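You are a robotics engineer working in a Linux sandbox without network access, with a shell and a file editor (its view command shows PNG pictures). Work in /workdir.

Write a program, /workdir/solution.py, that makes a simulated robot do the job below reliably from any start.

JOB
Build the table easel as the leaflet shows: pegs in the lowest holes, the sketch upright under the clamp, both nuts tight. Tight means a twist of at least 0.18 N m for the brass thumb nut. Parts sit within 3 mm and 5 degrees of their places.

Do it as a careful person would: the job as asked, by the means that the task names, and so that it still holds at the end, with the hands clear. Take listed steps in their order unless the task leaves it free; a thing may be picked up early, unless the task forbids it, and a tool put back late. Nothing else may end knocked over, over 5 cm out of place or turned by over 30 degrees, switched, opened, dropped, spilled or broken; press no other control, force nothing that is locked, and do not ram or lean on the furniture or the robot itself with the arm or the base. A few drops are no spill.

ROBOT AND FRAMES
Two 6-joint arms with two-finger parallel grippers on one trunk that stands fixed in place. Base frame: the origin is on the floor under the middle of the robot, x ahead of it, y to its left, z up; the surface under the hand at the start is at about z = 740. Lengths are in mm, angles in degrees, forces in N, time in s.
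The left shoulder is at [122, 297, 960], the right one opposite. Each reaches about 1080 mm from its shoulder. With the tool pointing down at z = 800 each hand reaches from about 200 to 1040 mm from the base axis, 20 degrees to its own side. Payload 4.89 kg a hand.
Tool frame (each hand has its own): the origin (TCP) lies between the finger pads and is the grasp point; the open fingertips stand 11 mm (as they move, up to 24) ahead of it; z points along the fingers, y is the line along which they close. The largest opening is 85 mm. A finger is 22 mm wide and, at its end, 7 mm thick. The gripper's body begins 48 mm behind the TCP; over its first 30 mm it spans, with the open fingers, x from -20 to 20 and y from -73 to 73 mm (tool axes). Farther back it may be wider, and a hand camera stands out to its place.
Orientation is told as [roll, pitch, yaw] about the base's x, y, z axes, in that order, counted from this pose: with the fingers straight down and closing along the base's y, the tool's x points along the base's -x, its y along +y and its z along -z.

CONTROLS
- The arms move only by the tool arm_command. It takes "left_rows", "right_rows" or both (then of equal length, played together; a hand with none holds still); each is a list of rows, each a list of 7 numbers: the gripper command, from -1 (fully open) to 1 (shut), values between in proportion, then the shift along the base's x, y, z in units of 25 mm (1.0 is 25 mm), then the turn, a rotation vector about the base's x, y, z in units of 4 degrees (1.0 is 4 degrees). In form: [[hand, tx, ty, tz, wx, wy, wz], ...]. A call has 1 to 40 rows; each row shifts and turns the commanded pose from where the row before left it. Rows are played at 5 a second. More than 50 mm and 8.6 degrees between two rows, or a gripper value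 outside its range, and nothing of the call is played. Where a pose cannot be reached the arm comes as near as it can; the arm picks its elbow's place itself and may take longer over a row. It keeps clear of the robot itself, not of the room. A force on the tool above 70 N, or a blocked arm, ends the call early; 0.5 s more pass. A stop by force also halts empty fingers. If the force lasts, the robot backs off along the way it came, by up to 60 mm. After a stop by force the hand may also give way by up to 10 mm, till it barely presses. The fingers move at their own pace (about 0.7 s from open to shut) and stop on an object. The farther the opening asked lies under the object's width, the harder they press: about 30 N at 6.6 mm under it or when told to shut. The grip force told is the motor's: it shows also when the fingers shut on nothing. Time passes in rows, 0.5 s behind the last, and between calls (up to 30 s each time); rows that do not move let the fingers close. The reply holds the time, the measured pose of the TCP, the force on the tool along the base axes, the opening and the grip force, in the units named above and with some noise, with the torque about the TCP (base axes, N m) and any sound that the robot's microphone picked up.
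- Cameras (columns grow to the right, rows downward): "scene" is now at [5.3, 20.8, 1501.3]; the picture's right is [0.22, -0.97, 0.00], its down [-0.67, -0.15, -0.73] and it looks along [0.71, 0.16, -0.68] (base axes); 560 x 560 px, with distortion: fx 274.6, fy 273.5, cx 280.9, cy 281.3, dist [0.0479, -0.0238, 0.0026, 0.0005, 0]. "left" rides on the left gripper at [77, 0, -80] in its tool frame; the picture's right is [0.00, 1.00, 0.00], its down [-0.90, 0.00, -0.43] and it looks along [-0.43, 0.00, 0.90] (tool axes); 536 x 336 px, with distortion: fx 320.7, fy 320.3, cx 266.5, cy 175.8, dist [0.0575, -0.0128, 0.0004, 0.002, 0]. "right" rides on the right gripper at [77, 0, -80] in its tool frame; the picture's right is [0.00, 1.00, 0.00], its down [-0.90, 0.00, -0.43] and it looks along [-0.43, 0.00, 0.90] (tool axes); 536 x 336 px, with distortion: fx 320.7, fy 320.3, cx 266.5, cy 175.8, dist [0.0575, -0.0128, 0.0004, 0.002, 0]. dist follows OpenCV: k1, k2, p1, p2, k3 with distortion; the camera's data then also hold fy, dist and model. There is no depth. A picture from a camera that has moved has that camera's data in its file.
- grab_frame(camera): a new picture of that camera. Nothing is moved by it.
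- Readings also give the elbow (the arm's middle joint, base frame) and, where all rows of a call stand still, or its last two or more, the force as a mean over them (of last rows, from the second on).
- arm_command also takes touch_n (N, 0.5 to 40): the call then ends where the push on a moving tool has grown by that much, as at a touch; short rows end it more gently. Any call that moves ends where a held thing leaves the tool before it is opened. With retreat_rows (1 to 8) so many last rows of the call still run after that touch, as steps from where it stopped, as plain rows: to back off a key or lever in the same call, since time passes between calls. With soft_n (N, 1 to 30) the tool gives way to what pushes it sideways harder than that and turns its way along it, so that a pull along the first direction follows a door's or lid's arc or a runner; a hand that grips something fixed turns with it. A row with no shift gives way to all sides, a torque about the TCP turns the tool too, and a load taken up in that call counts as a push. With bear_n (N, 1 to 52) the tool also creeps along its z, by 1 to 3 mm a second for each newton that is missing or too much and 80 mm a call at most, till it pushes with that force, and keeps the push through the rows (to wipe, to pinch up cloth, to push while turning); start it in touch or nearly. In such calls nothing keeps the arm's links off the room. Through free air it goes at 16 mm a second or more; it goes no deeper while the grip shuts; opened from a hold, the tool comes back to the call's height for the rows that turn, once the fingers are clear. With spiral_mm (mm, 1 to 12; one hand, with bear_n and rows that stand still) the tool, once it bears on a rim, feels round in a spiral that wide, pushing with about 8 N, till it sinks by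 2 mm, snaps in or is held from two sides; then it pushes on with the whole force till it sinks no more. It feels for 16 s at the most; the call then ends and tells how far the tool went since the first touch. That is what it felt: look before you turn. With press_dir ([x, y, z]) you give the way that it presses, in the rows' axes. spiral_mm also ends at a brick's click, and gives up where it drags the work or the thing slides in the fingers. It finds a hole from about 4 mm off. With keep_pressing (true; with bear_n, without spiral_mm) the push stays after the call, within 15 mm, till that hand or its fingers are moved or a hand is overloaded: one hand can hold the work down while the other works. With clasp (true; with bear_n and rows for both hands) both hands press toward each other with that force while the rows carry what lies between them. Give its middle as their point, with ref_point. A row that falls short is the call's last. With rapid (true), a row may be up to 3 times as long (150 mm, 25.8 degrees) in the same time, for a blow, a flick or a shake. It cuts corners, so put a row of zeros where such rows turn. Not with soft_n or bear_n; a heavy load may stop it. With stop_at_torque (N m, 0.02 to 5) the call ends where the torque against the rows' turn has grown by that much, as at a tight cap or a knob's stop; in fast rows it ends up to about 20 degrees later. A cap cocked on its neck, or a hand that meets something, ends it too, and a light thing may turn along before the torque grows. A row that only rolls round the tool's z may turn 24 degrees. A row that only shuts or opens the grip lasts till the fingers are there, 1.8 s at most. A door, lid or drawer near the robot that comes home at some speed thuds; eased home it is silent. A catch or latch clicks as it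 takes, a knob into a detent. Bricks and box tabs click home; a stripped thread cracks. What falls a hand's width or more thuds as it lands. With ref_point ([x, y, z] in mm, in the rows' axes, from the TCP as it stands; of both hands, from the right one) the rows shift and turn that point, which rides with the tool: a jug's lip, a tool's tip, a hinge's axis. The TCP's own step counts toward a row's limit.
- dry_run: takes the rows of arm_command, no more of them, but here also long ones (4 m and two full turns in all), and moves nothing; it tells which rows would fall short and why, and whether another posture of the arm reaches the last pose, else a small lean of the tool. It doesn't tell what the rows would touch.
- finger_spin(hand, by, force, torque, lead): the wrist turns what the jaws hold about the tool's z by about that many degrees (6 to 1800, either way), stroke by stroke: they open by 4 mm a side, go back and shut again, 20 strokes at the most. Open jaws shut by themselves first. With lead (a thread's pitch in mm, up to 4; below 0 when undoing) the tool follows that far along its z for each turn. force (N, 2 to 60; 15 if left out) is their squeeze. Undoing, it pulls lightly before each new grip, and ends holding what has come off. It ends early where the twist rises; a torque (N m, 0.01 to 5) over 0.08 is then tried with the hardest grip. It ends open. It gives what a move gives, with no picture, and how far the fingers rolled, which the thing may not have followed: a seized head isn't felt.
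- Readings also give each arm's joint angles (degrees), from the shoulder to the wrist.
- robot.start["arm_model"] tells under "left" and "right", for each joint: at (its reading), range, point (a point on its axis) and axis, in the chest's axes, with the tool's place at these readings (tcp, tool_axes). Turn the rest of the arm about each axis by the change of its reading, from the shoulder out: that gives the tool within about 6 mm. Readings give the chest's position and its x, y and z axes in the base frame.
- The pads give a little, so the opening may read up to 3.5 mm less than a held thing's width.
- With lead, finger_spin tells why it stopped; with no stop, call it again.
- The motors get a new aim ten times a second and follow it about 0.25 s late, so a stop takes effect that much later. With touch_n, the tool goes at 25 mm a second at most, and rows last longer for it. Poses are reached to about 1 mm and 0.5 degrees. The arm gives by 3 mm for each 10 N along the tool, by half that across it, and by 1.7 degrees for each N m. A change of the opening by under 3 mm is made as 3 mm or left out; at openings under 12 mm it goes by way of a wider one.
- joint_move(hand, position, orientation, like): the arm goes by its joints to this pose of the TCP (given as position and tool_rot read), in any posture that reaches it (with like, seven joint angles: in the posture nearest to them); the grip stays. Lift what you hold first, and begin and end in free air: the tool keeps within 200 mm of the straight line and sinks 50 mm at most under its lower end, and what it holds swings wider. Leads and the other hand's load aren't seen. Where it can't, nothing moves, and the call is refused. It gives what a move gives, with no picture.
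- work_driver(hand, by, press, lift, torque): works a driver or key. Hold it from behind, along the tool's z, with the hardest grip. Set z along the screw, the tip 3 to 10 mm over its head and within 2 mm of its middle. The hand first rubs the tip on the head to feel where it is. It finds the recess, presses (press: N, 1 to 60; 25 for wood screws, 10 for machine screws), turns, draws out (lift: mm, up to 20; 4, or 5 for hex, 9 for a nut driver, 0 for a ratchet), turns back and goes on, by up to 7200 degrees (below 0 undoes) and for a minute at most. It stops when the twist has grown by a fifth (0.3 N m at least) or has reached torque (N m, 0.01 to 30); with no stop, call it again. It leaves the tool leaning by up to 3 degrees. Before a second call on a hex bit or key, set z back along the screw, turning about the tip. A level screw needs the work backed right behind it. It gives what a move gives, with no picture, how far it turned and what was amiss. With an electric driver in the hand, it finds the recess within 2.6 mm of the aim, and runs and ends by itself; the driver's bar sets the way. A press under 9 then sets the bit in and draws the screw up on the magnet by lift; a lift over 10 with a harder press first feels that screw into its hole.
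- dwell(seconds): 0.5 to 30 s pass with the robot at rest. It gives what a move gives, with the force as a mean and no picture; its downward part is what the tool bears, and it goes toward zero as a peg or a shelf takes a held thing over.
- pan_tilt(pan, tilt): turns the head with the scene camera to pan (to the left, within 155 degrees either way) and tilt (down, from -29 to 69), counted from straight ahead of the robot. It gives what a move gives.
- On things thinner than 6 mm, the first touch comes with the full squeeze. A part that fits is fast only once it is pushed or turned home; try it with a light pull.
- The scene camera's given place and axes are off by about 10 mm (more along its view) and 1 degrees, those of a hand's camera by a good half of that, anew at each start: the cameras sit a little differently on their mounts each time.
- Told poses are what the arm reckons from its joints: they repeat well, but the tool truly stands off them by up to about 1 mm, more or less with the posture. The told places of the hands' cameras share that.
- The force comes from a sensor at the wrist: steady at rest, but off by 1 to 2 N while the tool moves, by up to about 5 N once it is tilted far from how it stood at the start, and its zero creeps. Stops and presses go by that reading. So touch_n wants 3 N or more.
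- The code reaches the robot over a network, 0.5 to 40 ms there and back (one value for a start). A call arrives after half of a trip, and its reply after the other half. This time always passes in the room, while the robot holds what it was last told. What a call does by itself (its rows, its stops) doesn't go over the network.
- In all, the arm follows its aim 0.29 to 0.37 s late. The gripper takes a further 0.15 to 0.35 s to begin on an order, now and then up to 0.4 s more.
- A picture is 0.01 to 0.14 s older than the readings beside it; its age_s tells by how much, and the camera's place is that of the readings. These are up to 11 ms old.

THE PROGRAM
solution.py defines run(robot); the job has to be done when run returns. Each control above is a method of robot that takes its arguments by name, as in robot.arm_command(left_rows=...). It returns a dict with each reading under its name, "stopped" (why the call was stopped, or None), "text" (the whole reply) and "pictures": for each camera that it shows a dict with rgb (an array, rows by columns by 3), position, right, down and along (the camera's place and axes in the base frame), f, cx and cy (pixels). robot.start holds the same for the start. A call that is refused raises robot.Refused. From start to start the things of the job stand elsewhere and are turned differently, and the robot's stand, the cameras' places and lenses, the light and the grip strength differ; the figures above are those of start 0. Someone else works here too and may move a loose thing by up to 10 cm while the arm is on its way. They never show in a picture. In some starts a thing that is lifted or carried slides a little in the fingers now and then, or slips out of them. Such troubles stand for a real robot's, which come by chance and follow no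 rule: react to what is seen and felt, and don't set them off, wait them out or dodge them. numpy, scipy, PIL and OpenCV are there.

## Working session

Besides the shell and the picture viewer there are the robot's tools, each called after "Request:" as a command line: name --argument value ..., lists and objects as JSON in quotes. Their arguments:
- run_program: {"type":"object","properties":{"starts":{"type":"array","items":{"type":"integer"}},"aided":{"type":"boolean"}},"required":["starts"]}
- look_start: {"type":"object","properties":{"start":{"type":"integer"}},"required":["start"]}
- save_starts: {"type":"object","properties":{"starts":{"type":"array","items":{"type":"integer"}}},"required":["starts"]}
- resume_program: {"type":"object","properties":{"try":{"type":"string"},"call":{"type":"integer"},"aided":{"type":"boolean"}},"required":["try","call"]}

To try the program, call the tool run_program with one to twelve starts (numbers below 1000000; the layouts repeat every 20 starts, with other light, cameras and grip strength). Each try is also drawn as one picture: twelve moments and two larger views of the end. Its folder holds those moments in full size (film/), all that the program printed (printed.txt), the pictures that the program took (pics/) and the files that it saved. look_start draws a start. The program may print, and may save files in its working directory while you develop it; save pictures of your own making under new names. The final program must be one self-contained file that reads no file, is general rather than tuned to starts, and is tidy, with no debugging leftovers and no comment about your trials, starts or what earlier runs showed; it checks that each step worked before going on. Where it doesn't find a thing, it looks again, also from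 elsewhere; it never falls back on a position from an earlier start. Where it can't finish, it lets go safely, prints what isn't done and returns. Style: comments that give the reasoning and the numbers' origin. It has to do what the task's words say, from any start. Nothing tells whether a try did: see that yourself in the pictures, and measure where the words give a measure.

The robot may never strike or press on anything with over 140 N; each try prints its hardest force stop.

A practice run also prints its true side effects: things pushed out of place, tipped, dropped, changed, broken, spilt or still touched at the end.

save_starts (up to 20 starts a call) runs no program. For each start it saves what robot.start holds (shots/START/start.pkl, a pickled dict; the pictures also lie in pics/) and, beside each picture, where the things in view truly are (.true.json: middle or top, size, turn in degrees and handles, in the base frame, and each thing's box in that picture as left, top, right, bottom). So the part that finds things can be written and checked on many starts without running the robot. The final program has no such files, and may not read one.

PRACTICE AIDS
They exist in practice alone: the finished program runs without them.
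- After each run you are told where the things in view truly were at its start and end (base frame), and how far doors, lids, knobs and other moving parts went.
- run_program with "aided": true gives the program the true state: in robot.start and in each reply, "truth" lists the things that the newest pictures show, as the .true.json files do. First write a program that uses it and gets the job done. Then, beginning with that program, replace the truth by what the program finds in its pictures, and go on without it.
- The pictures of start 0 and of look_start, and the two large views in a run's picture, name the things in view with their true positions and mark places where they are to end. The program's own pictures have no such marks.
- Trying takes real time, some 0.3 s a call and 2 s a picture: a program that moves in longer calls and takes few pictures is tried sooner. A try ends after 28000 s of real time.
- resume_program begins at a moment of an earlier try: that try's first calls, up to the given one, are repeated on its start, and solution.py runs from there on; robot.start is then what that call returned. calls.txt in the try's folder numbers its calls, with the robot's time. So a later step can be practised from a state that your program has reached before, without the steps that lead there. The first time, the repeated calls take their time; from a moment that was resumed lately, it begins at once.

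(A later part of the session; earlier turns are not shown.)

Request:
run_program --starts '[20,22,23,25,26,27,28,29,30,31]' --aided true

```text
start 20: the program ran to its end; ended at 266 s after 167 calls; force stops 0; side effects: none; picture: runs/030_start20/film.png
truly, at the start (base frame, mm): easel base middle [752.0, 100.0, 770.0], turned 88.0 degrees; canvas ledge middle [644.0, 440.0, 749.0], turned -88.0 degrees; sketched canvas middle [778.0, -161.0, 811.0], turned -98.0 degrees; canvas clamp middle [729.0, 328.0, 749.0], turned -80.0 degrees; top rail middle [807.0, 420.0, 746.0], turned -88.0 degrees; steel water cup middle [534.0, 151.0, 765.0], turned -10.0 degrees; easel upright middle [515.0, 489.0, 748.0], turned 4.0 degrees; ledge peg middle [927.0, -76.0, 764.0], turned 23.0 degrees; brass washer middle [533.0, -111.0, 769.0], turned -97.0 degrees; easel upright middle [579.0, 470.0, 748.0], turned -2.0 degrees; ledge peg middle [609.0, -35.0, 764.0], turned -93.0 degrees; brass washer middle [527.0, -166.0, 769.0], turned -97.0 degrees; brass thumb nut middle [514.0, -240.0, 767.0], turned -97.0 degrees; brass thumb nut middle [569.0, -246.0, 767.0], turned -97.0 degrees; small parts block middle [549.0, -183.0, 754.0], turned -97.0 degrees; canvas holder middle [778.0, -161.0, 755.0], turned -98.0 degrees
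truly, at the end (base frame, mm): easel base middle [752.0, 100.0, 770.0], turned 88.0 degrees; canvas ledge middle [644.0, 440.0, 749.0], turned -88.0 degrees; sketched canvas middle [624.0, -131.0, 764.0], turned -95.0 degrees; canvas clamp middle [729.0, 328.0, 749.0], turned -80.0 degrees; top rail middle [807.0, 420.0, 746.0], turned -88.0 degrees; steel water cup middle [534.0, 151.0, 765.0], turned -10.0 degrees; easel upright middle [515.0, 489.0, 748.0], turned 4.0 degrees; ledge peg middle [913.0, -84.0, 764.0], turned 19.0 degrees; easel upright middle [579.0, 470.0, 748.0], turned -2.0 degrees; ledge peg middle [575.0, -18.0, 747.0], turned -111.0 degrees; brass washer middle [527.0, -166.0, 769.0], turned -97.0 degrees; brass thumb nut middle [517.0, -201.0, 767.0], turned -161.0 degrees; brass thumb nut middle [574.0, -235.0, 767.0], turned -97.0 degrees

start 22: the program ran to its end; ended at 185 s after 105 calls; force stops 0; side effects: none; picture: runs/030_start22/film.png
truly, at the start (base frame, mm): easel base middle [864.0, -30.0, 770.0], turned -2.0 degrees; canvas ledge middle [744.0, 293.0, 749.0], turned -91.0 degrees; sketched canvas middle [898.0, -240.0, 811.0], turned -118.0 degrees; canvas clamp middle [908.0, 265.0, 749.0], turned -95.0 degrees; top rail middle [805.0, 100.0, 746.0], turned 169.0 degrees; steel water cup middle [670.0, 77.0, 765.0], turned 1.0 degrees; easel upright middle [594.0, 305.0, 748.0], turned 0.0 degrees; ledge peg middle [685.0, -205.0, 764.0], turned -137.0 degrees; brass washer middle [677.0, -278.0, 769.0], turned -87.0 degrees; easel upright middle [665.0, 318.0, 748.0], turned 6.0 degrees; ledge peg middle [690.0, -41.0, 764.0], turned -59.0 degrees; brass washer middle [679.0, -333.0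, 769.0], turned -87.0 degrees; brass thumb nut middle [679.0, -408.0, 767.0], turned -87.0 degrees; brass thumb nut middle [735.0, -405.0, 767.0], turned -87.0 degrees; small parts block middle [704.0, -346.0, 754.0], turned -87.0 degrees; canvas holder middle [898.0, -240.0, 755.0], turned -118.0 degrees
truly, at the end (base frame, mm):

start 23: the program ran to its end; ended at 272 s after 167 calls; force stops 0; side effects: none; picture: runs/030_start23/film.png
truly, at the start (base frame, mm): easel base middle [697.0, 21.0, 770.0], turned -61.0 degrees; canvas ledge middle [695.0, 394.0, 749.0], turned 89.0 degrees; sketched canvas middle [832.0, -257.0, 811.0], turned -76.0 degrees; canvas clamp middle [789.0, 333.0, 749.0], turned -89.0 degrees; top rail middle [853.0, 297.0, 746.0], turned -91.0 degrees; steel water cup middle [726.0, -384.0, 765.0], turned -4.0 degrees; easel upright middle [537.0, 342.0, 748.0], turned 12.0 degrees; ledge peg middle [878.0, -40.0, 764.0], turned -96.0 degrees; brass washer middle [568.0, -176.0, 769.0], turned -89.0 degrees; easel upright middle [610.0, 311.0, 748.0], turned 2.0 degrees; ledge peg middle [899.0, -111.0, 764.0], turned 118.0 degrees; brass washer middle [569.0, -231.0, 769.0], turned -89.0 degrees; brass thumb nut middle [567.0, -306.0, 767.0], turned -89.0 degrees; brass thumb nut middle [623.0, -305.0, 767.0], turned -89.0 degrees; small parts block middle [593.0, -246.0, 754.0], turned -89.0 degrees; canvas holder middle [832.0, -257.0, 755.0], turned -76.0 degrees
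truly, at the end (base frame, mm): easel base middle [697.0, 21.0, 770.0], turned -61.0 degrees; canvas ledge middle [695.0, 394.0, 749.0], turned 89.0 degrees; sketched canvas middle [832.0, -257.0, 811.0], turned -76.0 degrees; canvas clamp middle [789.0, 333.0, 749.0], turned -89.0 degrees; top rail middle [853.0, 297.0, 746.0], turned -91.0 degrees; steel water cup middle [757.0, -448.0, 763.0], turned 29.0 degrees; easel upright middle [537.0, 342.0, 748.0], turned 12.0 degrees; ledge peg middle [821.0, -66.0, 747.0], turned -63.0 degrees; brass washer middle [585.0, -153.0, 761.0], turned -82.0 degrees; easel upright middle [610.0, 311.0, 748.0], turned 2.0 degrees; ledge peg middle [899.0, -111.0, 764.0], turned 118.0 degrees; brass washer middle [588.0, -199.0, 761.0], turned -71.0 degrees; brass thumb nut middle [584.0, -278.0, 767.0], turned -91.0 degrees; brass thumb nut middle [626.0, -307.0, 767.0], turned -92.0 degrees

start 25: the program ran to its end; ended at 283 s after 163 calls; force stops 0; side effects: none; picture: runs/030_start25/film.png
truly, at the start (base frame, mm): easel base middle [932.0, 49.0, 770.0], turned -175.0 degrees; canvas ledge middle [689.0, 314.0, 749.0], turned -86.0 degrees; sketched canvas middle [866.0, -170.0, 811.0], turned -80.0 degrees; canvas clamp middle [839.0, 271.0, 749.0], turned -84.0 degrees; top rail middle [857.0, 476.0, 746.0], turned -99.0 degrees; steel water cup middle [735.0, 88.0, 765.0], turned 91.0 degrees; easel upright middle [583.0, 435.0, 748.0], turned -1.0 degrees; ledge peg middle [561.0, -305.0, 764.0], turned 68.0 degrees; brass washer middle [588.0, -52.0, 769.0], turned -105.0 degrees; easel upright middle [627.0, 383.0, 748.0], turned 1.0 degrees; ledge peg middle [698.0, -189.0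, 764.0], turned -15.0 degrees; brass washer middle [574.0, -106.0, 769.0], turned -105.0 degrees; brass thumb nut middle [551.0, -177.0, 767.0], turned -105.0 degrees; brass thumb nut middle [605.0, -191.0, 767.0], turned -105.0 degrees; small parts block middle [593.0, -126.0, 754.0], turned -105.0 degrees
truly, at the end (base frame, mm): easel base middle [932.0, 49.0, 770.0], turned -175.0 degrees; canvas ledge middle [689.0, 314.0, 749.0], turned -86.0 degrees; sketched canvas middle [866.0, -170.0, 811.0], turned -80.0 degrees; canvas clamp middle [839.0, 271.0, 749.0], turned -84.0 degrees; top rail middle [726.0, 380.0, 746.0], turned -88.0 degrees; steel water cup middle [735.0, 88.0, 765.0], turned 91.0 degrees; easel upright middle [583.0, 435.0, 748.0], turned -1.0 degrees; ledge peg middle [573.0, -197.0, 767.0], turned -2.0 degrees; brass washer middle [648.0, -16.0, 741.0], turned -25.0 degrees; easel upright middle [627.0, 383.0, 748.0], turned 1.0 degrees; ledge peg middle [698.0, -189.0, 764.0], turned -15.0 degrees; brass washer middle [586.0, -87.0, 761.0], turned -110.0 degrees; brass thumb nut middle [660.0, -149.0, 747.0], turned 85.0 degrees; brass thumb nut middle [605.0, -191.0, 767.0], turned -105.0 degrees

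start 26: the program ran to its end; ended at 307 s after 184 calls; force stops 0; side effects: none; picture: runs/030_start26/film.png
truly, at the start (base frame, mm): easel base middle [816.0, 26.0, 770.0], turned -82.0 degrees; canvas ledge middle [752.0, 315.0, 749.0], turned -89.0 degrees; sketched canvas middle [828.0, -266.0, 811.0], turned -109.0 degrees; canvas clamp middle [822.0, 295.0, 749.0], turned -90.0 degrees; top rail middle [879.0, 314.0, 746.0], turned -90.0 degrees; steel water cup middle [669.0, 1.0, 765.0], turned -102.0 degrees; easel upright middle [575.0, 291.0, 748.0], turned 7.0 degrees; ledge peg middle [767.0, -135.0, 764.0], turned -99.0 degrees; brass washer middle [640.0, -261.0, 769.0], turned -90.0 degrees; easel upright middle [639.0, 329.0, 748.0], turned 5.0 degrees; ledge peg middle [695.0, -151.0, 764.0], turned 86.0 degrees; brass washer middle [640.0, -316.0, 769.0], turned -90.0 degrees; brass thumb nut middle [636.0, -391.0, 767.0], turned -90.0 degrees; brass thumb nut middle [692.0, -391.0, 767.0], turned -90.0 degrees; small parts block middle [664.0, -331.0, 754.0], turned -90.0 degrees; canvas holder middle [828.0, -266.0, 755.0], turned -109.0 degrees
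truly, at the end (base frame, mm): easel base middle [816.0, 26.0, 770.0], turned -82.0 degrees; canvas ledge middle [752.0, 315.0, 749.0], turned -89.0 degrees; sketched canvas middle [828.0, -266.0, 811.0], turned -109.0 degrees; canvas clamp middle [822.0, 295.0, 749.0], turned -90.0 degrees; top rail middle [879.0, 314.0, 746.0], turned -90.0 degrees; steel water cup middle [669.0, 1.0, 765.0], turned -102.0 degrees; easel upright middle [572.0, 291.0, 748.0], turned 5.0 degrees; ledge peg middle [826.0, -184.0, 747.0], turned 121.0 degrees; brass washer middle [640.0, -239.0, 761.0], turned -47.0 degrees; easel upright middle [643.0, 306.0, 748.0], turned -17.0 degrees; ledge peg middle [726.0, -108.0, 747.0], turned -51.0 degrees; brass washer middle [639.0, -277.0, 761.0], turned -52.0 degrees; brass thumb nut middle [757.0, -145.0, 747.0], turned 143.0 degrees; brass thumb nut middle [679.0, -154.0, 747.0], turned 58.0 degrees

start 27: the program ran to its end; ended at 311 s after 184 calls; force stops 1, the hardest at 70 N; side effects: none; picture: runs/030_start27/film.png
truly, at the start (base frame, mm): easel base middle [677.0, -16.0, 770.0], turned -66.0 degrees; canvas ledge middle [650.0, 279.0, 749.0], turned -86.0 degrees; sketched canvas middle [709.0, -315.0, 811.0], turned -109.0 degrees; canvas clamp middle [726.0, 270.0, 749.0], turned -90.0 degrees; top rail middle [802.0, 309.0, 746.0], turned -73.0 degrees; steel water cup middle [470.0, -336.0, 765.0], turned 32.0 degrees; easel upright middle [497.0, 214.0, 748.0], turned 9.0 degrees; ledge peg middle [833.0, -71.0, 764.0], turned 4.0 degrees; brass washer middle [553.0, -217.0, 769.0], turned -93.0 degrees; easel upright middle [581.0, 326.0, 748.0], turned -4.0 degrees; ledge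 peg middle [866.0, -226.0, 764.0], turned -84.0 degrees; brass washer middle [550.0, -272.0, 769.0], turned -93.0 degrees; brass thumb nut middle [543.0, -347.0, 767.0], turned -93.0 degrees; brass thumb nut middle [599.0, -349.0, 767.0], turned -93.0 degrees; small parts block middle [574.0, -288.0, 754.0], turned -93.0 degrees; canvas holder middle [709.0, -315.0, 755.0], turned -109.0 degrees
truly, at the end (base frame, mm): easel base middle [677.0, -16.0, 770.0], turned -66.0 degrees; canvas ledge middle [650.0, 279.0, 749.0], turned -86.0 degrees; sketched canvas middle [709.0, -315.0, 811.0], turned -109.0 degrees; canvas clamp middle [726.0, 270.0, 749.0], turned -90.0 degrees; top rail middle [802.0, 309.0, 746.0], turned -73.0 degrees; steel water cup middle [582.0, -69.0, 763.0], turned 43.0 degrees; easel upright middle [497.0, 214.0, 748.0], turned 9.0 degrees; ledge peg middle [872.0, 59.0, 747.0], turned 62.0 degrees; brass washer middle [603.0, -167.0, 741.0], turned -28.0 degrees; easel upright middle [581.0, 326.0, 748.0], turned -4.0 degrees; ledge peg middle [866.0, -226.0, 764.0], turned -84.0 degrees; brass washer middle [592.0, -103.0, 741.0], turned -98.0 degrees; brass thumb nut middle [622.0, -237.0, 767.0], turned -131.0 degrees; brass thumb nut middle [583.0, -346.0, 774.0], turned -83.0 degrees

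start 28: the program ran to its end; ended at 266 s after 158 calls; force stops 0; side effects: none; picture: runs/030_start28/film.png
truly, at the start (base frame, mm): easel base middle [692.0, -49.0, 770.0], turned 160.0 degrees; canvas ledge middle [723.0, 120.0, 749.0], turned 179.0 degrees; sketched canvas middle [800.0, -282.0, 811.0], turned -69.0 degrees; canvas clamp middle [715.0, 286.0, 749.0], turned -109.0 degrees; top rail middle [811.0, 295.0, 746.0], turned -85.0 degrees; steel water cup middle [491.0, 28.0, 765.0], turned -113.0 degrees; easel upright middle [476.0, 262.0, 748.0], turned 8.0 degrees; ledge peg middle [869.0, -120.0, 764.0], turned -12.0 degrees; brass washer middle [617.0, -220.0, 769.0], turned -96.0 degrees; easel upright middle [536.0, 330.0, 748.0], turned -1.0 degrees; ledge peg middle [522.0, -54.0, 764.0], turned 177.0 degrees; brass washer middle [611.0, -274.0, 769.0], turned -96.0 degrees; brass thumb nut middle [599.0, -349.0, 767.0], turned -96.0 degrees; brass thumb nut middle [654.0, -355.0, 767.0], turned -96.0 degrees; small parts block middle [633.0, -292.0, 754.0], turned -96.0 degrees; canvas holder middle [800.0, -282.0, 755.0], turned -69.0 degrees
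truly, at the end (base frame, mm):

start 29: the program ran to its end; ended at 264 s after 156 calls; force stops 0; side effects: none; picture: runs/030_start29/film.png
truly, at the start (base frame, mm): easel base middle [631.0, 122.0, 770.0], turned -179.0 degrees; canvas ledge middle [907.0, 143.0, 749.0], turned 162.0 degrees; sketched canvas middle [904.0, -28.0, 811.0], turned -100.0 degrees; canvas clamp middle [737.0, 431.0, 749.0], turned -78.0 degrees; top rail middle [846.0, 450.0, 746.0], turned -82.0 degrees; steel water cup middle [543.0, -47.0, 765.0], turned 104.0 degrees; easel upright middle [532.0, 382.0, 748.0], turned 5.0 degrees; ledge peg middle [534.0, 13.0, 764.0], turned 11.0 degrees; brass washer middle [633.0, -59.0, 769.0], turned -89.0 degrees; easel upright middle [656.0, 430.0, 748.0], turned 2.0 degrees; ledge peg middle [790.0, -22.0, 764.0], turned 148.0 degrees; brass washer middle [634.0, -114.0, 769.0], turned -89.0 degrees; brass thumb nut middle [631.0, -189.0, 767.0], turned -89.0 degrees; brass thumb nut middle [687.0, -188.0, 767.0], turned -89.0 degrees; small parts block middle [658.0, -128.0, 754.0], turned -89.0 degrees
truly, at the end (base frame, mm): easel base middle [631.0, 122.0, 770.0], turned -179.0 degrees; canvas ledge middle [907.0, 143.0, 749.0], turned 162.0 degrees; sketched canvas middle [904.0, -28.0, 811.0], turned -100.0 degrees; canvas clamp middle [740.0, 433.0, 749.0], turned -80.0 degrees; top rail middle [846.0, 450.0, 746.0], turned -82.0 degrees; steel water cup middle [543.0, -47.0, 765.0], turned 104.0 degrees; easel upright middle [532.0, 382.0, 748.0], turned 5.0 degrees; ledge peg middle [541.0, 22.0, 764.0], turned 6.0 degrees; brass washer middle [633.0, -59.0, 769.0], turned -89.0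 degrees; easel upright middle [656.0, 430.0, 748.0], turned 2.0 degrees; ledge peg middle [790.0, -22.0, 764.0], turned 148.0 degrees; brass washer middle [670.0, -158.0, 761.0], turned -73.0 degrees; brass thumb nut middle [628.0, -98.0, 772.0], turned 112.0 degrees; brass thumb nut middle [665.0, -135.0, 767.0], turned -89.0 degrees

start 30: the program ran to its end; ended at 273 s after 158 calls; force stops 0; side effects: none; picture: runs/030_start30/film.png
truly, at the start (base frame, mm): easel base middle [947.0, 27.0, 770.0], turned -166.0 degrees; canvas ledge middle [679.0, 411.0, 749.0], turned -89.0 degrees; sketched canvas middle [806.0, -231.0, 811.0], turned -88.0 degrees; canvas clamp middle [777.0, 324.0, 749.0], turned -83.0 degrees; top rail middle [845.0, 370.0, 746.0], turned -90.0 degrees; steel water cup middle [663.0, -22.0, 765.0], turned -105.0 degrees; easel upright middle [577.0, 401.0, 748.0], turned 2.0 degrees; ledge peg middle [558.0, -217.0, 764.0], turned 132.0 degrees; brass washer middle [664.0, -142.0, 769.0], turned -100.0 degrees; easel upright middle [625.0, 399.0, 748.0], turned 0.0 degrees; ledge peg middle [599.0, 98.0, 764.0], turned 5.0 degrees; brass washer middle [654.0, -196.0, 769.0], turned -100.0 degrees; brass thumb nut middle [637.0, -269.0, 767.0], turned -100.0 degrees; brass thumb nut middle [692.0, -279.0, 767.0], turned -100.0 degrees; small parts block middle [675.0, -215.0, 754.0], turned -100.0 degrees; canvas holder middle [806.0, -231.0, 755.0], turned -88.0 degrees
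truly, at the end (base frame, mm): easel base middle [947.0, 27.0, 770.0], turned -166.0 degrees; canvas ledge middle [679.0, 411.0, 749.0], turned -89.0 degrees; sketched canvas middle [806.0, -231.0, 811.0], turned -88.0 degrees; canvas clamp middle [777.0, 324.0, 749.0], turned -83.0 degrees; top rail middle [845.0, 370.0, 746.0], turned -90.0 degrees; steel water cup middle [795.0, 156.0, 763.0], turned -84.0 degrees; easel upright middle [577.0, 401.0, 748.0], turned 2.0 degrees; ledge peg middle [558.0, -217.0, 764.0], turned 132.0 degrees; brass washer middle [635.0, -100.0, 741.0], turned -51.0 degrees; easel upright middle [625.0, 399.0, 748.0], turned 0.0 degrees; ledge peg middle [608.0, 83.0, 764.0], turned 19.0 degrees; brass washer middle [649.0, -200.0, 769.0], turned -98.0 degrees; brass thumb nut middle [628.0, -238.0, 767.0], turned -98.0 degrees; brass thumb nut middle [688.0, -246.0, 774.0], turned -34.0 degrees

start 31: the program ran to its end; ended at 281 s after 159 calls; force stops 0; side effects: ez nut0 on the floor; picture: runs/030_start31/film.png
truly, at the start (base frame, mm): easel base middle [955.0, 42.0, 770.0], turned 179.0 degrees; canvas ledge middle [691.0, 379.0, 749.0], turned -96.0 degrees; sketched canvas middle [794.0, -204.0, 811.0], turned -75.0 degrees; canvas clamp middle [778.0, 351.0, 749.0], turned -84.0 degrees; top rail middle [849.0, 283.0, 746.0], turned -88.0 degrees; steel water cup middle [662.0, 98.0, 765.0], turned 145.0 degrees; easel upright middle [552.0, 381.0, 748.0], turned 14.0 degrees; ledge peg middle [736.0, 35.0, 764.0], turned -122.0 degrees; brass washer middle [632.0, -100.0, 769.0], turned -89.0 degrees; easel upright middle [627.0, 316.0, 748.0], turned 0.0 degrees; ledge peg middle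 [647.0, -314.0, 764.0], turned -147.0 degrees; brass washer middle [633.0, -155.0, 769.0], turned -89.0 degrees; brass thumb nut middle [631.0, -230.0, 767.0], turned -89.0 degrees; brass thumb nut middle [687.0, -229.0, 767.0], turned -89.0 degrees; small parts block middle [658.0, -170.0, 754.0], turned -89.0 degrees; canvas holder middle [794.0, -204.0, 755.0], turned -75.0 degrees
truly, at the end (base frame, mm):
```

```bash
cd /workdir/runs; for d in 030_*; do echo "== $d"; grep "DROP\|LIES\|SKIM\|TROUBLE\|no skim\|TOUR" $d/log.txt | sed 's/  */ /g' | cut -c1-130; done
```

```text
== 030_start20
 89.4 DROP nut row 0 from [ 514.2 -239.56 760.07] near [ 544.43 -201.68 903.32]
 101.9 DROP washer row 6 from [ 533.66 -111.38 767.88] near [ 620. -50.58 1060. ]
 113.7 DROP peg row 0 from [927.42 -76.1 739.68] near [902.12 -90.71 908.95]
 127.3 DROP nut row 0 from [ 569.77 -246.52 760. ] near [ 584.12 -217.81 903.27]
 133.2 TROUBLE the fingers met something on the way down to the washer
 146.7 DROP canvas row 3 from [ 778.97 -160.84 747.94] near [ 646.5 -129.13 1036.49]
 180.5 TOUR views 28 39
 193.0 LIES nut [ 517. -201. 767.] yaw -161.00 tilt 0 [760.0, 775.0] views 40 44
 206.2 LIES nut [ 574. -235. 767.] yaw -97.00 tilt 0 [760.0, 775.0] views 45 49
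 219.3 LIES washer [621. -48. 741.] yaw -80.00 tilt 0 [740.0, 742.0] views 50 54
 230.2 LIES peg [913. -84. 764.] yaw 19.00 tilt 0 [740.0, 788.0] views 55 58
 242.7 LIES peg [575. -18. 747.] yaw -111.00 tilt 90 [737.0, 757.0] views 59 63
 255.8 LIES canvas [ 624. -131. 764.] yaw -95.00 tilt 76 [740.0, 787.0] views 64 68
 262.2 TROUBLE the washer is not where it was
== 030_start22
 88.4 DROP nut row 3 from [ 678.57 -407.84 760.68] near [ 651.95 -238.87 940.69]
 100.6 DROP washer row 3 from [ 676.53 -278.09 768.53] near [ 636.15 -172.5 998.39]
 111.5 DROP peg row 0 from [ 684.99 -204.95 740.15] near [ 664.29 -179.87 906.09]
 123.3 DROP nut row 0 from [ 734.7 -405.18 760.67] near [ 713.84 -344.8 881.02]
 135.5 DROP washer row 3 from [ 678.98 -333.19 768.54] near [ 642.12 -197.24 979.15]
 147.0 DROP canvas row 1 from [ 897.86 -241.05 748.59] near [ 805.24 -181.97 966.38]
 182.3 TOUR views 26 37
== 030_start23
 85.6 TROUBLE the nut is not where it was
 97.5 DROP washer row 1 from [ 567.57 -176.13 768.57] near [ 590.04 -130.79 936.81]
 108.7 DROP peg row 0 from [877.54 -39.98 740.12] near [817.98 -54.78 892.38]
 112.2 TROUBLE the nut is not where it was
 124.0 DROP washer row 1 from [ 568.72 -230.94 768.53] near [ 587.95 -144.59 925.24]
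 135.5 DROP cup row 0 from [ 725.8 -383.57 740.86] near [ 706.56 -322.42 874.44]
 169.8 TOUR views 29 40
 182.8 LIES nut [ 579. -278. 767.] yaw -88.00 tilt 0 [760.0, 775.0] views 41 45
 196.3 LIES washer [ 579. -154. 761.] yaw -80.00 tilt 0 [760.0, 762.0] views 46 50
 209.9 LIES washer [ 584. -199. 761.] yaw -68.00 tilt 0 [760.0, 762.0] views 51 55
 224.0 LIES peg [821. -66. 747.] yaw -63.00 tilt 90 [737.0, 757.0] views 56 60
 238.2 LIES cup [ 757. -448. 763.] yaw 29.00 tilt 87 [736.0, 790.0] views 61 65
 253.2 TROUBLE the fingers did not close on the washer
 266.4 TROUBLE the fingers did not close on the washer
== 030_start25
 79.6 DROP nut row 3 from [ 549.47 -177.04 759.76] near [599.85 -84.24 997.24]
 92.1 DROP washer row 5 from [587.32 -52.74 767.84] near [ 620. -54.12 1060. ]
 104.8 DROP peg row 2 from [ 559.72 -305.35 739.21] near [ 585.68 -193.34 939.77]
 113.0 TROUBLE the fingers met something on the way down to the nut
 126.2 DROP washer row 0 from [ 573.07 -106.01 767.81] near [588.71 -75.42 915.77]
 142.3 DROP rail row 3 from [857.34 476.81 740.15] near [772.58 319.35 905.95]
 175.4 TOUR views 23 34
 188.5 LIES nut [ 660. -149. 747.] yaw 85.00 tilt 0 [740.0, 755.0] views 35 39
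 202.2 LIES washer [647. -16. 741.] yaw -25.00 tilt 0 [740.0, 742.0] views 40 44
 215.8 LIES washer [583. -86. 761.] yaw -110.00 tilt 0 [760.0, 762.0] views 45 49
 229.5 LIES peg [ 573. -197. 767.] yaw -2.00 tilt 90 [759.0, 775.0] views 50 54
 245.5 LIES rail [726. 380. 746.] yaw -88.00 tilt 0 [740.0, 752.0] views 55 59
 263.8 TROUBLE the fingers did not close on the washer
 277.6 TROUBLE the fingers did not close on the washer
== 030_start26
 92.9 DROP nut row 6 from [ 635.93 -390.8 759.25] near [ 621.77 -161.04 1035.54]
 104.5 DROP washer row 0 from [ 639.95 -261.34 767.22] near [ 634.25 -222.83 905.04]
 115.1 DROP peg row 1 from [ 694.51 -151.79 738.83] near [ 655.76 -119.64 951.6 ]
 127.7 DROP nut row 5 from [ 691.59 -390.86 759.24] near [ 635.91 -195.41 1011.07]
 139.4 DROP washer row 1 from [ 639.65 -316.13 767.13] near [ 633.1 -227.74 915.32]
 154.8 DROP upright row 0 from [649.66 200.86 748.02] near [634.97 268.86 879.88]
 190.3 TOUR views 27 38
 203.2 LIES nut [ 757. -145. 747.] yaw 143.00 tilt 0 [740.0, 755.0] views 39 43
 216.8 LIES nut [ 679. -154. 747.] yaw 58.00 tilt 180 [740.0, 755.0] views 44 48
 230.5 LIES washer [ 637. -239. 761.] yaw -46.00 tilt 0 [760.0, 762.0] views 49 53
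 244.1 LIES washer [ 636. -277. 761.] yaw -51.00 tilt 0 [760.0, 762.0] views 54 58
 254.5 LIES peg [ 826. -184. 747.] yaw 121.00 tilt 90 [739.0, 755.0] views 59 62
 268.7 LIES peg [ 726. -108. 747.] yaw -51.00 tilt 90 [739.0, 755.0] views 63 67
 284.8 LIES upright [643. 306. 748.] yaw -17.00 tilt 90 [740.0, 756.0] views 68 72
 301.4 TROUBLE the fingers did not close on the washer
 303.1 no skim hold
== 030_start27
 98.2 DROP nut row 4 from [ 542.63 -346.79 760.24] near [ 594.21 -181.64 986.94]
 109.4 DROP washer row 0 from [ 552.67 -217.34 768.18] near [ 569.5 -173.78 898.02]
 120.6 DROP peg row 0 from [832.38 -70.9 739.72] near [777.04 -79.04 898.07]
 132.8 DROP nut row 1 from [ 598.7 -349.22 760.22] near [ 606.69 -264.6 923. ]
 145.6 DROP washer row 5 from [ 550.1 -271.94 768.14] near [ 604.47 -90.82 1012. ]
 158.2 DROP cup row 5 from [ 469.85 -336.06 740.56] near [ 574.96 -149.19 991.87]
 195.1 TOUR views 29 40
 208.3 LIES nut [ 622. -237. 767.] yaw -131.00 tilt 180 [760.0, 775.0] views 41 45
 222.2 LIES nut [ 583. -346. 774.] yaw -83.00 tilt 90 [756.0, 791.0] views 46 50
 236.0 LIES washer [ 599. -166. 741.] yaw -27.00 tilt 0 [740.0, 742.0] views 51 55
 249.9 LIES washer [ 592. -103. 741.] yaw -98.00 tilt 0 [740.0, 742.0] views 56 60
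 268.1 LIES peg [872. 59. 747.] yaw 62.00 tilt 90 [739.0, 755.0] views 61 65
 286.1 LIES cup [582. -69. 762.] yaw 43.00 tilt 87 [728.0, 797.0] views 66 70
 300.0 TROUBLE the fingers did not close on the washer
 306.7 TROUBLE the fingers met something on the way down to the washer
== 030_start28
 100.3 DROP nut row 2 from [ 598.44 -349.14 759.55] near [ 608.02 -246.03 937.85]
 113.2 DROP washer row 5 from [ 617.56 -220.41 767.38] near [ 619.69 -30.68 1032.9 ]
 125.3 DROP peg row 4 from [521.99 -54.42 739.1 ] near [ 620. -76.23 1060. ]
 138.3 DROP nut row 6 from [ 654.22 -355.33 759.58] near [ 623.8 -106.09 1035.57]
 141.5 TROUBLE the washer is not where it was
 157.2 DROP cup row 0 from [490.52 27.92 739.04] near [527.51 24.28 896.7 ]
 190.7 TOUR views 29 40
 203.8 LIES nut [ 613. -298. 767.] yaw -49.00 tilt 0 [760.0, 775.0] views 41 45
 217.5 LIES nut [ 441. -245. 747.] yaw -21.00 tilt 180 [740.0, 755.0] views 46 50
 231.3 LIES washer [ 617. -263. 765.] yaw -90.00 tilt 25 [760.0, 771.0] views 51 55
 245.1 LIES peg [ 485. -351. 747.] yaw 164.00 tilt 90 [739.0, 755.0] views 56 60
 262.3 LIES cup [512. 30. 765.] yaw -109.00 tilt 0 [740.0, 790.0] views 61 65
== 030_start29
 95.3 DROP nut row 6 from [ 631.13 -188.21 758.54] near [ 620. -99.52 1060. ]
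 101.8 TROUBLE the fingers met something on the way down to the washer
 119.7 DROP peg row 0 from [534.49 12.73 738.13] near [556.78 48.8 904.65]
 134.9 DROP nut row 2 from [ 687.98 -187.62 758.45] near [ 649.14 -110.93 965.3 ]
 141.3 TROUBLE the fingers met something on the way down to the washer
 156.5 TROUBLE the clamp has slipped out of the fingers
 191.9 TOUR views 29 40
 204.9 LIES nut [628. -98. 772.] yaw 112.00 tilt 160 [759.0, 784.0] views 41 45
 218.3 LIES nut [ 662. -136. 767.] yaw -89.00 tilt 0 [760.0, 775.0] views 46 50
 231.7 LIES washer [ 670. -158. 761.] yaw -73.00 tilt 0 [760.0, 762.0] views 51 55
 248.7 LIES peg [541. 22. 764.] yaw 6.00 tilt 0 [740.0, 788.0] views 56 60
 258.8 TROUBLE the fingers met something on the way down to the washer
== 030_start30
 79.0 DROP nut row 0 from [ 636.85 -268.3 759.21] near [ 632.04 -222.28 902.7 ]
 91.2 DROP washer row 3 from [ 663.22 -141.45 767.13] near [ 627.2 -87.66 1023.83]
 107.1 DROP peg row 2 from [598.06 98.75 738.77] near [611.69 67.23 987.71]
 122.2 DROP nut row 0 from [ 691.99 -278.17 759.25] near [ 671.42 -233.88 902.73]
 128.3 TROUBLE the fingers met something on the way down to the washer
 140.8 DROP cup row 0 from [662.74 -22.24 739.13] near [650.53 -40.24 896.77]
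 175.9 TOUR views 23 34
 188.8 LIES nut [ 631. -233. 767.] yaw -100.00 tilt 0 [760.0, 775.0] views 35 39
 202.4 LIES nut [ 691. -243. 774.] yaw -36.00 tilt 90 [756.0, 791.0] views 40 44
 216.0 LIES washer [ 634. -100. 741.] yaw -51.00 tilt 0 [740.0, 742.0] views 45 49
 233.0 LIES peg [608. 83. 764.] yaw 19.00 tilt 0 [740.0, 788.0] views 50 54
 246.6 LIES cup [795. 156. 763.] yaw -84.00 tilt 87 [730.0, 795.0] views 55 59
 267.4 TROUBLE the fingers did not close on the washer
== 030_start31
 80.9 DROP nut row 3 from [ 630.86 -230.41 760.16] near [ 623.1 -139. 997.35]
 93.0 DROP washer row 1 from [ 631.76 -100.45 767.99] near [625.88 -96.81 951.92]
 110.1 DROP peg row 5 from [734.91 34.64 739.58] near [ 620. 83.51 1060. ]
 125.7 DROP nut row 4 from [ 687.03 -229.05 760.14] near [642.34 -77.13 986.91]
 129.0 TROUBLE the washer is not where it was
 144.8 DROP rail row 0 from [848.92 283.24 739.68] near [807.47 229.5 865.38]
 178.7 TOUR views 23 34
 178.7 LIES nut [ 341. -290. 7.] yaw 4.00 tilt 180 [0.0, 15.0] views 35 34
 187.9 LIES nut [ 750. -115. 747.] yaw -43.00 tilt 0 [740.0, 755.0] views 35 38
 202.3 LIES washer [ 631. -125. 761.] yaw 82.00 tilt 180 [760.0, 762.0] views 39 43
 212.2 LIES washer [729. -33. 741.] yaw -141.00 tilt 0 [740.0, 742.0] views 44 47
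 225.9 LIES peg [648. -1. 747.] yaw 168.00 tilt 90 [738.0, 756.0] views 48 52
 243.2 LIES rail [838. 274. 746.] yaw -88.00 tilt 0 [740.0, 752.0] views 53 57
 260.2 TROUBLE the fingers did not close on the washer
 275.5 TROUBLE the fingers did not close on the washer
```

```bash
cd /workdir/runs; for d in 030_start23 030_start25 030_start31 030_start30; do echo "== $d"; tac $d/log.txt | sed '/LIES/q' | tac | grep -v arrived | sed 's/  */ /g' | cut -c1-150; done; grep -B8 "clamp has slipped" 030_start29/log.txt | cut -c1-170
```

```text
== 030_start23
 238.2 LIES cup [ 757. -448. 763.] yaw 29.00 tilt 87 [736.0, 790.0] views 61 65
 238.2 take washer right merit -10.2 cost 9.0 opening 43
 243.4 sight washer [-0.44 -0.07 -0.01 -0. 0. 0. ] 0.94
 249.1 down [-0.21 -0.5 3.62 -0.1 0.1 0.1 ] [-0.4 0.4 3.3] None 
 250.9 shut [-0.48 -0.74 -0.08 -0.2 -0. 0.1 ] 0.00 16.70 [0.09 0.47 8.35]
 253.2 TROUBLE the fingers did not close on the washer
 254.8 take washer right merit -10.2 cost 9.0 opening 43
 256.7 sight washer [ 1.99 -0.2 -0.05 -0. -0. 0. ] 0.94
 262.3 down [-0.35 -0.62 3.39 -0.1 -0.1 0.1 ] [-0.7 0.3 3.2] None 
 264.1 shut [-0.66 -1.01 -0.11 -0.3 -0.2 0.1 ] 0.00 16.40 [-0.55 1.53 9.39]
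 266.4 TROUBLE the fingers did not close on the washer
== 030_start25
 245.5 LIES rail [726. 380. 746.] yaw -88.00 tilt 0 [740.0, 752.0] views 55 59
 245.5 take washer right merit -10.2 cost 9.0 opening 43
 252.9 sight washer [-0.29 -0.42 -0.04 -0. -0. 0. ] 0.83
 258.6 down [-0.06 -0.06 3.51 -0.1 -0. 0. ] [-0.4 -0.4 3.6] None 
 261.1 shut [-0.01 0.02 -0.29 -0.1 -0. 0. ] 0.00 21.80 [-2.51 -1.02 9.98]
 263.8 TROUBLE the fingers did not close on the washer
 265.5 take washer right merit -10.2 cost 9.0 opening 43
 267.2 sight washer [-0.73 -0.44 -0.01 -0. 0. 0. ] 0.94
 272.8 down [-0.33 -0.89 3.44 -0. 0.1 0. ] [ 0.6 -0.4 3.7] None 
 275.3 shut [-0.33 -0.89 -0.16 0. -0.1 0. ] 0.00 21.70 [-1.13 -1.22 9.51]
 277.6 TROUBLE the fingers did not close on the washer
== 030_start31
 243.2 LIES rail [838. 274. 746.] yaw -88.00 tilt 0 [740.0, 752.0] views 53 57
 243.2 take washer right merit -10.2 cost 9.0 opening 43
 250.3 sight washer [ 0.33 -0.23 0.02 0. -0. -0. ] 0.94
 255.6 # right ['stopped in row 9 (right hand): TOUCH'] [0.6 0. 0.6] 43.20
 255.6 down [ 0.07 -0.07 3.13 -0. -0.1 -0. ] [ 0.6 -0.3 0.9] stopped in row 9 (right hand): the force on the tool changed by as much as was asked; the
 257.8 shut [ 0.17 -0.07 -0.67 -0. -0.1 -0. ] 0.00 14.90 [-0.71 -0.41 7.84]
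 260.2 TROUBLE the fingers did not close on the washer
 261.8 take washer right merit -10.2 cost 9.0 opening 43
 265.6 sight washer [-0.35 0.16 0.09 0. -0. -0. ] 0.83
 271.1 # right ['stopped in row 10 (right hand): TOUCH'] [0.7 0.2 0.4] 42.90
 271.1 down [ 0.25 -0.06 3.1 -0.1 0.3 -0.3 ] [ 0.7 -0.4 1.2] stopped in row 10 (right hand): the force on the tool changed by as much as was asked; th
 273.2 shut [-0.35 0.04 -0.8 -0.1 0.1 -0.3 ] 0.00 14.80 [ 0.18 -0.06 5.47]
 275.5 TROUBLE the fingers did not close on the washer
== 030_start30
 246.6 LIES cup [795. 156. 763.] yaw -84.00 tilt 87 [730.0, 795.0] views 55 59
 246.6 take washer right merit -10.2 cost 9.0 opening 43
 253.9 sight washer [-0.3 -0.18 0. 0. -0. -0. ] 0.84
 259.3 # right ['stopped in row 9 (right hand): TOUCH'] [-0.1 0.6 0.1] 43.20
 259.3 down [ 0.69 0.19 1.92 0.1 0.2 -0.2 ] [-0.3 -0.2 1. ] stopped in row 9 (right hand): the force on the tool changed by as much as was asked; the 
 265.3 shut [ 0.42 0.43 -1.88 0. 0.1 -0.2 ] 0.00 10.10 [-2.56 -0.99 8.77]
 267.4 TROUBLE the fingers did not close on the washer
 141.3 TROUBLE the fingers met something on the way down to the washer
 143.0 take clamp left merit 0.0 cost 0.0 opening 72
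 146.8   arrived 1.34 0.37
 149.9   arrived 0.54 0.36
 149.9 sight clamp [-0.87 -0.    0.82 -0.   -0.   -0.  ] 0.97
 152.8   down [-0.73  0.46  0.2   0.1  -0.2   0.07] [ 0.1 -0.5 -0.2] None 
 154.7   shut [-0.71  0.36  0.2   0.2  -0.2   0.07] 50.10 39.30 [-0.08 -0.54  0.07]
 156.5    # left ['stopped in row 5 (left hand): the held thing left the tool'] [-0.08 -0.54  0.07] 50.10
 156.5 TROUBLE the clamp has slipped out of the fingers
```

```bash
cd /workdir/dev; grep -h -A12 "take washer" ../runs/028_start5[0167]/log.txt | grep shut | sed 's/  */ /g' | cut -c1-100; cat > z_skim.py <<'EOF'
def run(robot):
    job=Job(robot); DEV['W']=job
    job.survey(0); job.measure(); checkpoint(job,2)
    th=job.loose('washer')[0]; hold=[h for h in job.holds(th,th.pose) if h.grip.cost==0][0]; arm=hold.arm
    sk=[g for g in grips('washer') if g.skims]
    spot=next(s for s in job.free_spots(th) if job.holds(th,s,[Hold(0,arm,g) for g in sk]) and s[1,3]*arm.sign>100)
    job.take(th,hold); job.set_down(arm,moved(spot,(0,0,3))); th.pose=spot; checkpoint(job,3)
    variants(job,th,arm,sk)
def variants(job,th,arm,sk):
    for before,ask,bear,lean,cant in VAR:
        try:
            g=job.holds(th,th.pose,[Hold(0,arm,g) for g in sk])[0].grip
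            way=g.tool@inv(DOWN); way[:3,3]=0
            g=Grip(way@shift(-np.sign(lean)*8*np.cos(np.radians(lean)),0,0),21,lean,cant,0)
            arm.opening=before; job.travel(arm,moved(th.pose@g.entry,(0,0,HOVER))); job.sight(arm,th)
            T=th.pose@g.entry; arm.line(moved(T,(0,0,6)),10); arm.settle(moved(T,(0,0,4))); arm.line(moved(T,(0,0,-6)),0.5,touch_n=3); z0=arm.pose[2,3]-T[2,3]; f0=arm.force[2]
            if bear: arm.play([arm.aim]*8,bear_n=bear,press_dir=[0,0,-1])
            z1=arm.pose[2,3]-T[2,3]; f1=arm.force[2]; arm.opening=ask
            arm.play([arm.aim]*8,**(dict(bear_n=bear,press_dir=[0,0,-1]) if bear else {}))
            log('VAR',before,ask,bear,lean,cant,'touch',z0,f0,'pressed',z1,f1,'shut',arm.pose[2,3]-T[2,3],arm.force[2],'w',arm.width,arm.squeeze)
            held=inv(arm.pose)@th.pose; arm.line(moved(arm.pose,(0,0,40)),4); v=arm.look(); shot('var',v,[Thing('washer',arm.pose@held)])
            log('   LIFTED w',arm.width,arm.squeeze,fit([v],[Thing('washer',arm.pose@held)],arm.pose@held,(2,2,1,1,1,1))[1])
            arm.line(moved(T,(0,0,2)),6); arm.jaws(33); arm.line(moved(T,(0,0,HOVER)),12)
        except Trouble as e: log('TROUBLE',e)
VAR=[(28,20,0,0,0),(28,19,0,0,0),(28,20,12,0,0),(28,18,25,0,0),(28,0,30,0,0),(28,19,0,25,0),(28,19,12,25,0),(28,19,0,45,0),(28,19,12,45,0)]
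EOF
python3 build.py z_skim.py
```

```text
 562.1 shut [ 0.24 0.34 -1.26 0.27 -0. -0.17] 19.60 27.00 [0.43 0.15 0.73]
 596.8 shut [ 0.56 -1.14 0.28 -0.1 -0.2 0.02] 19.20 27.20 [-0.84 -0.01 0.74]
 507.7 shut [-0.74 -0.38 -0.23 0.06 0.2 -0.16] 19.60 25.40 [-0.04 -0.16 0.68]
 548.9 shut [ 0.52 -0.48 -0.64 -0.1 0.2 0.13] 20.00 25.00 [ 0.35 -0.36 0.68]
 685.6 shut [-0.33 -0.67 -0.18 0.2 -0.1 -0.18] 20.00 28.60 [0.79 0.4 0.77]
 723.2 shut [-0.06 0.52 0.47 -0.3 0. -0.08] 20.00 28.60 [ 0.02 -0.14 1.1 ]
 576.5 shut [-0.43 -0.03 -0.06 0.3 -0.1 -0.13] 20.00 33.70 [ 0.06 -0.38 0.15]
 611.4 shut [ 0.23 -0.31 -0.62 0. 0.2 -0.23] 20.00 33.50 [ 0.27 -0.4 0.38]
1973 lines
```

Request:
run_program --starts '[23,25]'

```text
start 23: the program ran to its end; ended at 308 s after 186 calls; force stops 0; side effects: none; picture: runs/031_start23/film.png
truly, at the start (base frame, mm): easel base middle [697.0, 21.0, 770.0], turned -61.0 degrees; canvas ledge middle [695.0, 394.0, 749.0], turned 89.0 degrees; sketched canvas middle [832.0, -257.0, 811.0], turned -76.0 degrees; canvas clamp middle [789.0, 333.0, 749.0], turned -89.0 degrees; top rail middle [853.0, 297.0, 746.0], turned -91.0 degrees; steel water cup middle [726.0, -384.0, 765.0], turned -4.0 degrees; easel upright middle [537.0, 342.0, 748.0], turned 12.0 degrees; ledge peg middle [878.0, -40.0, 764.0], turned -96.0 degrees; brass washer middle [568.0, -176.0, 769.0], turned -89.0 degrees; easel upright middle [610.0, 311.0, 748.0], turned 2.0 degrees; ledge peg middle [899.0, -111.0, 764.0], turned 118.0 degrees; brass washer middle [569.0, -231.0, 769.0], turned -89.0 degrees; brass thumb nut middle [567.0, -306.0, 767.0], turned -89.0 degrees; brass thumb nut middle [623.0, -305.0, 767.0], turned -89.0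 degrees; small parts block middle [593.0, -246.0, 754.0], turned -89.0 degrees; canvas holder middle [832.0, -257.0, 755.0], turned -76.0 degrees
truly, at the end (base frame, mm): easel base middle [697.0, 21.0, 770.0], turned -61.0 degrees; canvas ledge middle [695.0, 394.0, 749.0], turned 89.0 degrees; sketched canvas middle [832.0, -257.0, 811.0], turned -76.0 degrees; canvas clamp middle [789.0, 333.0, 749.0], turned -89.0 degrees; top rail middle [853.0, 297.0, 746.0], turned -91.0 degrees; steel water cup middle [726.0, -384.0, 765.0], turned -4.0 degrees; easel upright middle [537.0, 342.0, 748.0], turned 12.0 degrees; ledge peg middle [878.0, -40.0, 764.0], turned -96.0 degrees; brass washer middle [599.0, -392.0, 741.0], turned -66.0 degrees; easel upright middle [610.0, 311.0, 748.0], turned 2.0 degrees; ledge peg middle [899.0, -111.0, 764.0], turned 118.0 degrees; brass washer middle [569.0, -231.0, 769.0], turned -89.0 degrees; brass thumb nut middle [567.0, -306.0, 767.0], turned -89.0 degrees; brass thumb nut middle [623.0, -305.0, 767.0], turned -89.0 degrees; small parts block middle [593.0, -246.0, 754.0], turned -89.0 degrees; canvas holder middle [832.0, -257.0, 755.0], turned -76.0 degrees

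start 25: the program crashed; ended at 240 s after 138 calls; force stops 0; side effects: none; picture: runs/031_start25/film.png
truly, at the start (base frame, mm): easel base middle [932.0, 49.0, 770.0], turned -175.0 degrees; canvas ledge middle [689.0, 314.0, 749.0], turned -86.0 degrees; sketched canvas middle [866.0, -170.0, 811.0], turned -80.0 degrees; canvas clamp middle [839.0, 271.0, 749.0], turned -84.0 degrees; top rail middle [857.0, 476.0, 746.0], turned -99.0 degrees; steel water cup middle [735.0, 88.0, 765.0], turned 91.0 degrees; easel upright middle [583.0, 435.0, 748.0], turned -1.0 degrees; ledge peg middle [561.0, -305.0, 764.0], turned 68.0 degrees; brass washer middle [588.0, -52.0, 769.0], turned -105.0 degrees; easel upright middle [627.0, 383.0, 748.0], turned 1.0 degrees; ledge peg middle [698.0, -189.0, 764.0], turned -15.0 degrees; brass washer middle [574.0, -106.0, 769.0], turned -105.0 degrees; brass thumb nut middle [551.0, -177.0, 767.0], turned -105.0 degrees; brass thumb nut middle [605.0, -191.0, 767.0], turned -105.0 degrees; small parts block middle [593.0, -126.0, 754.0], turned -105.0 degrees
truly, at the end (base frame, mm): easel base middle [932.0, 49.0, 770.0], turned -175.0 degrees; canvas ledge middle [689.0, 314.0, 749.0], turned -86.0 degrees; sketched canvas middle [866.0, -170.0, 811.0], turned -80.0 degrees; canvas clamp middle [839.0, 271.0, 749.0], turned -84.0 degrees; top rail middle [857.0, 476.0, 746.0], turned -99.0 degrees; steel water cup middle [735.0, 88.0, 765.0], turned 91.0 degrees; easel upright middle [583.0, 435.0, 748.0], turned -1.0 degrees; ledge peg middle [561.0, -305.0, 764.0], turned 68.0 degrees; brass washer middle [603.0, -267.0, 741.0], turned -99.0 degrees; easel upright middle [627.0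, 383.0, 748.0], turned 1.0 degrees; ledge peg middle [698.0, -189.0, 764.0], turned -15.0 degrees; brass thumb nut middle [551.0, -177.0, 767.0], turned -105.0 degrees; brass thumb nut middle [605.0, -191.0, 767.0], turned -105.0 degrees; small parts block middle [593.0, -126.0, 754.0], turned -105.0 degrees; canvas holder middle [866.0, -170.0, 755.0], turned -80.0 degrees
Traceback (most recent call last):
  File "solution.py", line 1956, in run
    variants(job,th,arm,sk)
    ~~~~~~~~^^^^^^^^^^^^^^^
  File "solution.py", line 1960, in variants
    g=job.holds(th,th.pose,[Hold(0,arm,g) for g in sk])[0].grip
      ~~~~~~~~~~~~~~~~~~~~~~~~~~~~~~~~~~~~~~~~~~~~~~~~~^^^
IndexError: list index out of range
```

```bash
cd /workdir/runs; for d in 031_*; do echo "== $d"; grep "VAR\|LIFTED\|sight wa\|TROUBLE" $d/log.txt | sed 's/  */ /g' | cut -c1-150; done
```

```text
== 031_start23
 90.8 sight washer [ 0.37 -0.29 0.19 -0. -0. -0. ] 0.95
 109.3 sight washer [-0.37 -0.61 -0.01 -0. -0. -0. ] 0.84
 120.8 VAR 28 20 0 0 0 touch -0.62 1.80 pressed -0.62 1.80 shut 0.48 3.64 w 20.00 0.20
 123.6 LIFTED w 19.70 0.10 0.06
 130.5 sight washer [ 0.11 -0.09 -0.01 -0. -0. -0. ] 0.83
 142.2 VAR 28 19 0 0 0 touch -0.71 1.00 pressed -0.71 1.00 shut 1.09 3.93 w 18.80 0.20
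 145.1 LIFTED w 18.80 0.00 0.09
 151.9 sight washer [-0.48 -0.28 -0.05 0. 0. 0. ] 0.83
 165.7 VAR 28 20 12 0 0 touch -0.66 1.00 pressed -0.86 10.69 shut -0.36 12.48 w 20.90 0.30
 168.4 LIFTED w 20.90 0.10 0.08
 175.4 sight washer [ 1.62 -0.57 -0.02 0. -0. 0. ] 0.84
 189.9 VAR 28 18 25 0 0 touch -0.54 1.10 pressed -1.24 22.33 shut 1.16 26.25 w 16.80 5.10
 191.3 LIFTED w 18.00 0.20 0.20
 196.9 sight washer [ 0.62 0.18 -0.03 -0. -0. 0. ] 0.83
 215.7 VAR 28 0 30 0 0 touch -0.61 1.20 pressed -0.71 26.74 shut 1.59 29.79 w 2.00 3.40
 217.3 LIFTED w 0.00 21.90 0.52
 223.8 sight washer [ 0.08 0.51 -0.04 0. -0. 0. ] 0.94
 232.0 VAR 28 19 0 25 0 touch -0.49 0.60 pressed -0.49 0.60 shut -0.09 1.30 w 19.10 1.00
 234.9 LIFTED w 19.10 0.80 0.93
 241.5 sight washer [-0.06 -0.18 -0.06 0. 0. 0. ] 0.94
 254.8 VAR 28 19 12 25 0 touch -0.63 1.20 pressed -0.73 10.80 shut 0.07 11.88 w 19.10 0.00
 257.5 LIFTED w 19.10 0.00 0.23
 264.7 sight washer [-0.56 -0.62 0.01 0. 0. -0. ] 0.94
 276.2 VAR 28 19 0 45 0 touch -0.62 0.60 pressed -0.62 0.60 shut -0.32 0.62 w 19.10 0.10
 279.1 LIFTED w 19.10 0.40 0.92
 285.5 sight washer [-0.47 0.1 0.02 -0. 0. -0. ] 0.94
 299.2 VAR 28 19 12 45 0 touch -0.54 0.70 pressed -0.64 11.74 shut -0.34 11.84 w 19.10 2.10
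 301.9 LIFTED w 19.10 2.50 0.92
== 031_start25
 71.7 sight washer [ 0.26 1.27 0.19 -0. -0. -0. ] 0.95
 92.3 sight washer [ 0.86 0.27 -0.04 -0. 0. 0. ] 0.81
 104.4 VAR 28 20 0 0 0 touch -0.31 1.10 pressed -0.31 1.10 shut 0.79 2.71 w 20.30 0.70
 107.3 LIFTED w 19.90 0.10 0.04
 114.3 sight washer [ 0.29 0.01 -0.04 -0. 0. 0. ] 0.84
 124.0 VAR 28 19 0 0 0 touch -0.37 1.40 pressed -0.37 1.40 shut 1.53 4.15 w 19.10 0.60
 126.9 LIFTED w 19.10 0.10 0.08
 133.9 sight washer [-0.05 -0.12 0.02 -0. 0. -0. ] 0.84
 145.1 VAR 28 20 12 0 0 touch -0.29 0.90 pressed -0.39 10.76 shut 0.11 12.29 w 19.50 2.70
 146.3 LIFTED w 18.30 0.10 0.13
 152.2 sight washer [ 0.45 0.11 -0.02 -0. 0. 0. ] 0.84
 164.4 VAR 28 18 25 0 0 touch -0.48 1.20 pressed -0.68 21.87 shut 1.62 26.10 w 16.40 6.00
 165.7 LIFTED w 17.60 0.10 0.21
 171.3 sight washer [ 1.37 -0.23 0.06 -0. 0. -0. ] 0.83
 190.9 VAR 28 0 30 0 0 touch -0.53 1.20 pressed -0.43 26.90 shut 1.27 29.92 w 0.00 6.60
 192.6 LIFTED w 0.80 0.00 0.00
 199.2 sight washer [-1.78 0.5 -0.17 0. -0. 0. ] 0.94
 210.6 VAR 28 19 0 25 0 touch -0.08 0.50 pressed -0.08 0.50 shut 0.42 2.51 w 19.10 1.00
 213.5 LIFTED w 18.70 0.10 0.16
 220.2 sight washer [ 0.26 0.36 -0.15 0. -0. 0. ] 0.94
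 230.9 VAR 28 19 12 25 0 touch -0.22 0.30 pressed -0.22 11.06 shut 0.28 12.04 w 18.30 5.30
 233.6 LIFTED w 19.10 0.00 0.13
```

```bash
cd /workdir/dev; python3 - <<'EOF'
s=open('z_skim.py').read()
s=s[:s.index('VAR=[')]+"VAR=[(28,18,0,45,0),(28,0,0,45,0),(28,0,10,45,0),(28,0,0,58,0),(28,17,0,58,0),(28,0,0,35,0),(28,0,10,58,0),(28,0,0,45,0),(28,18,0,45,0)]\n"
s=s.replace("            g=job.holds(th,th.pose,[Hold","            th.pose[2,3]=job.table+.2\n            g=job.holds(th,th.pose,[Hold")
s=s.replace("way=g.tool@inv(DOWN); way[:3,3]=0","way=g.tool@inv(DOWN); way[:3,3]=0")
open('z_skim.py','w').write(s)
EOF
python3 build.py z_skim.py
```

```text
1974 lines
```

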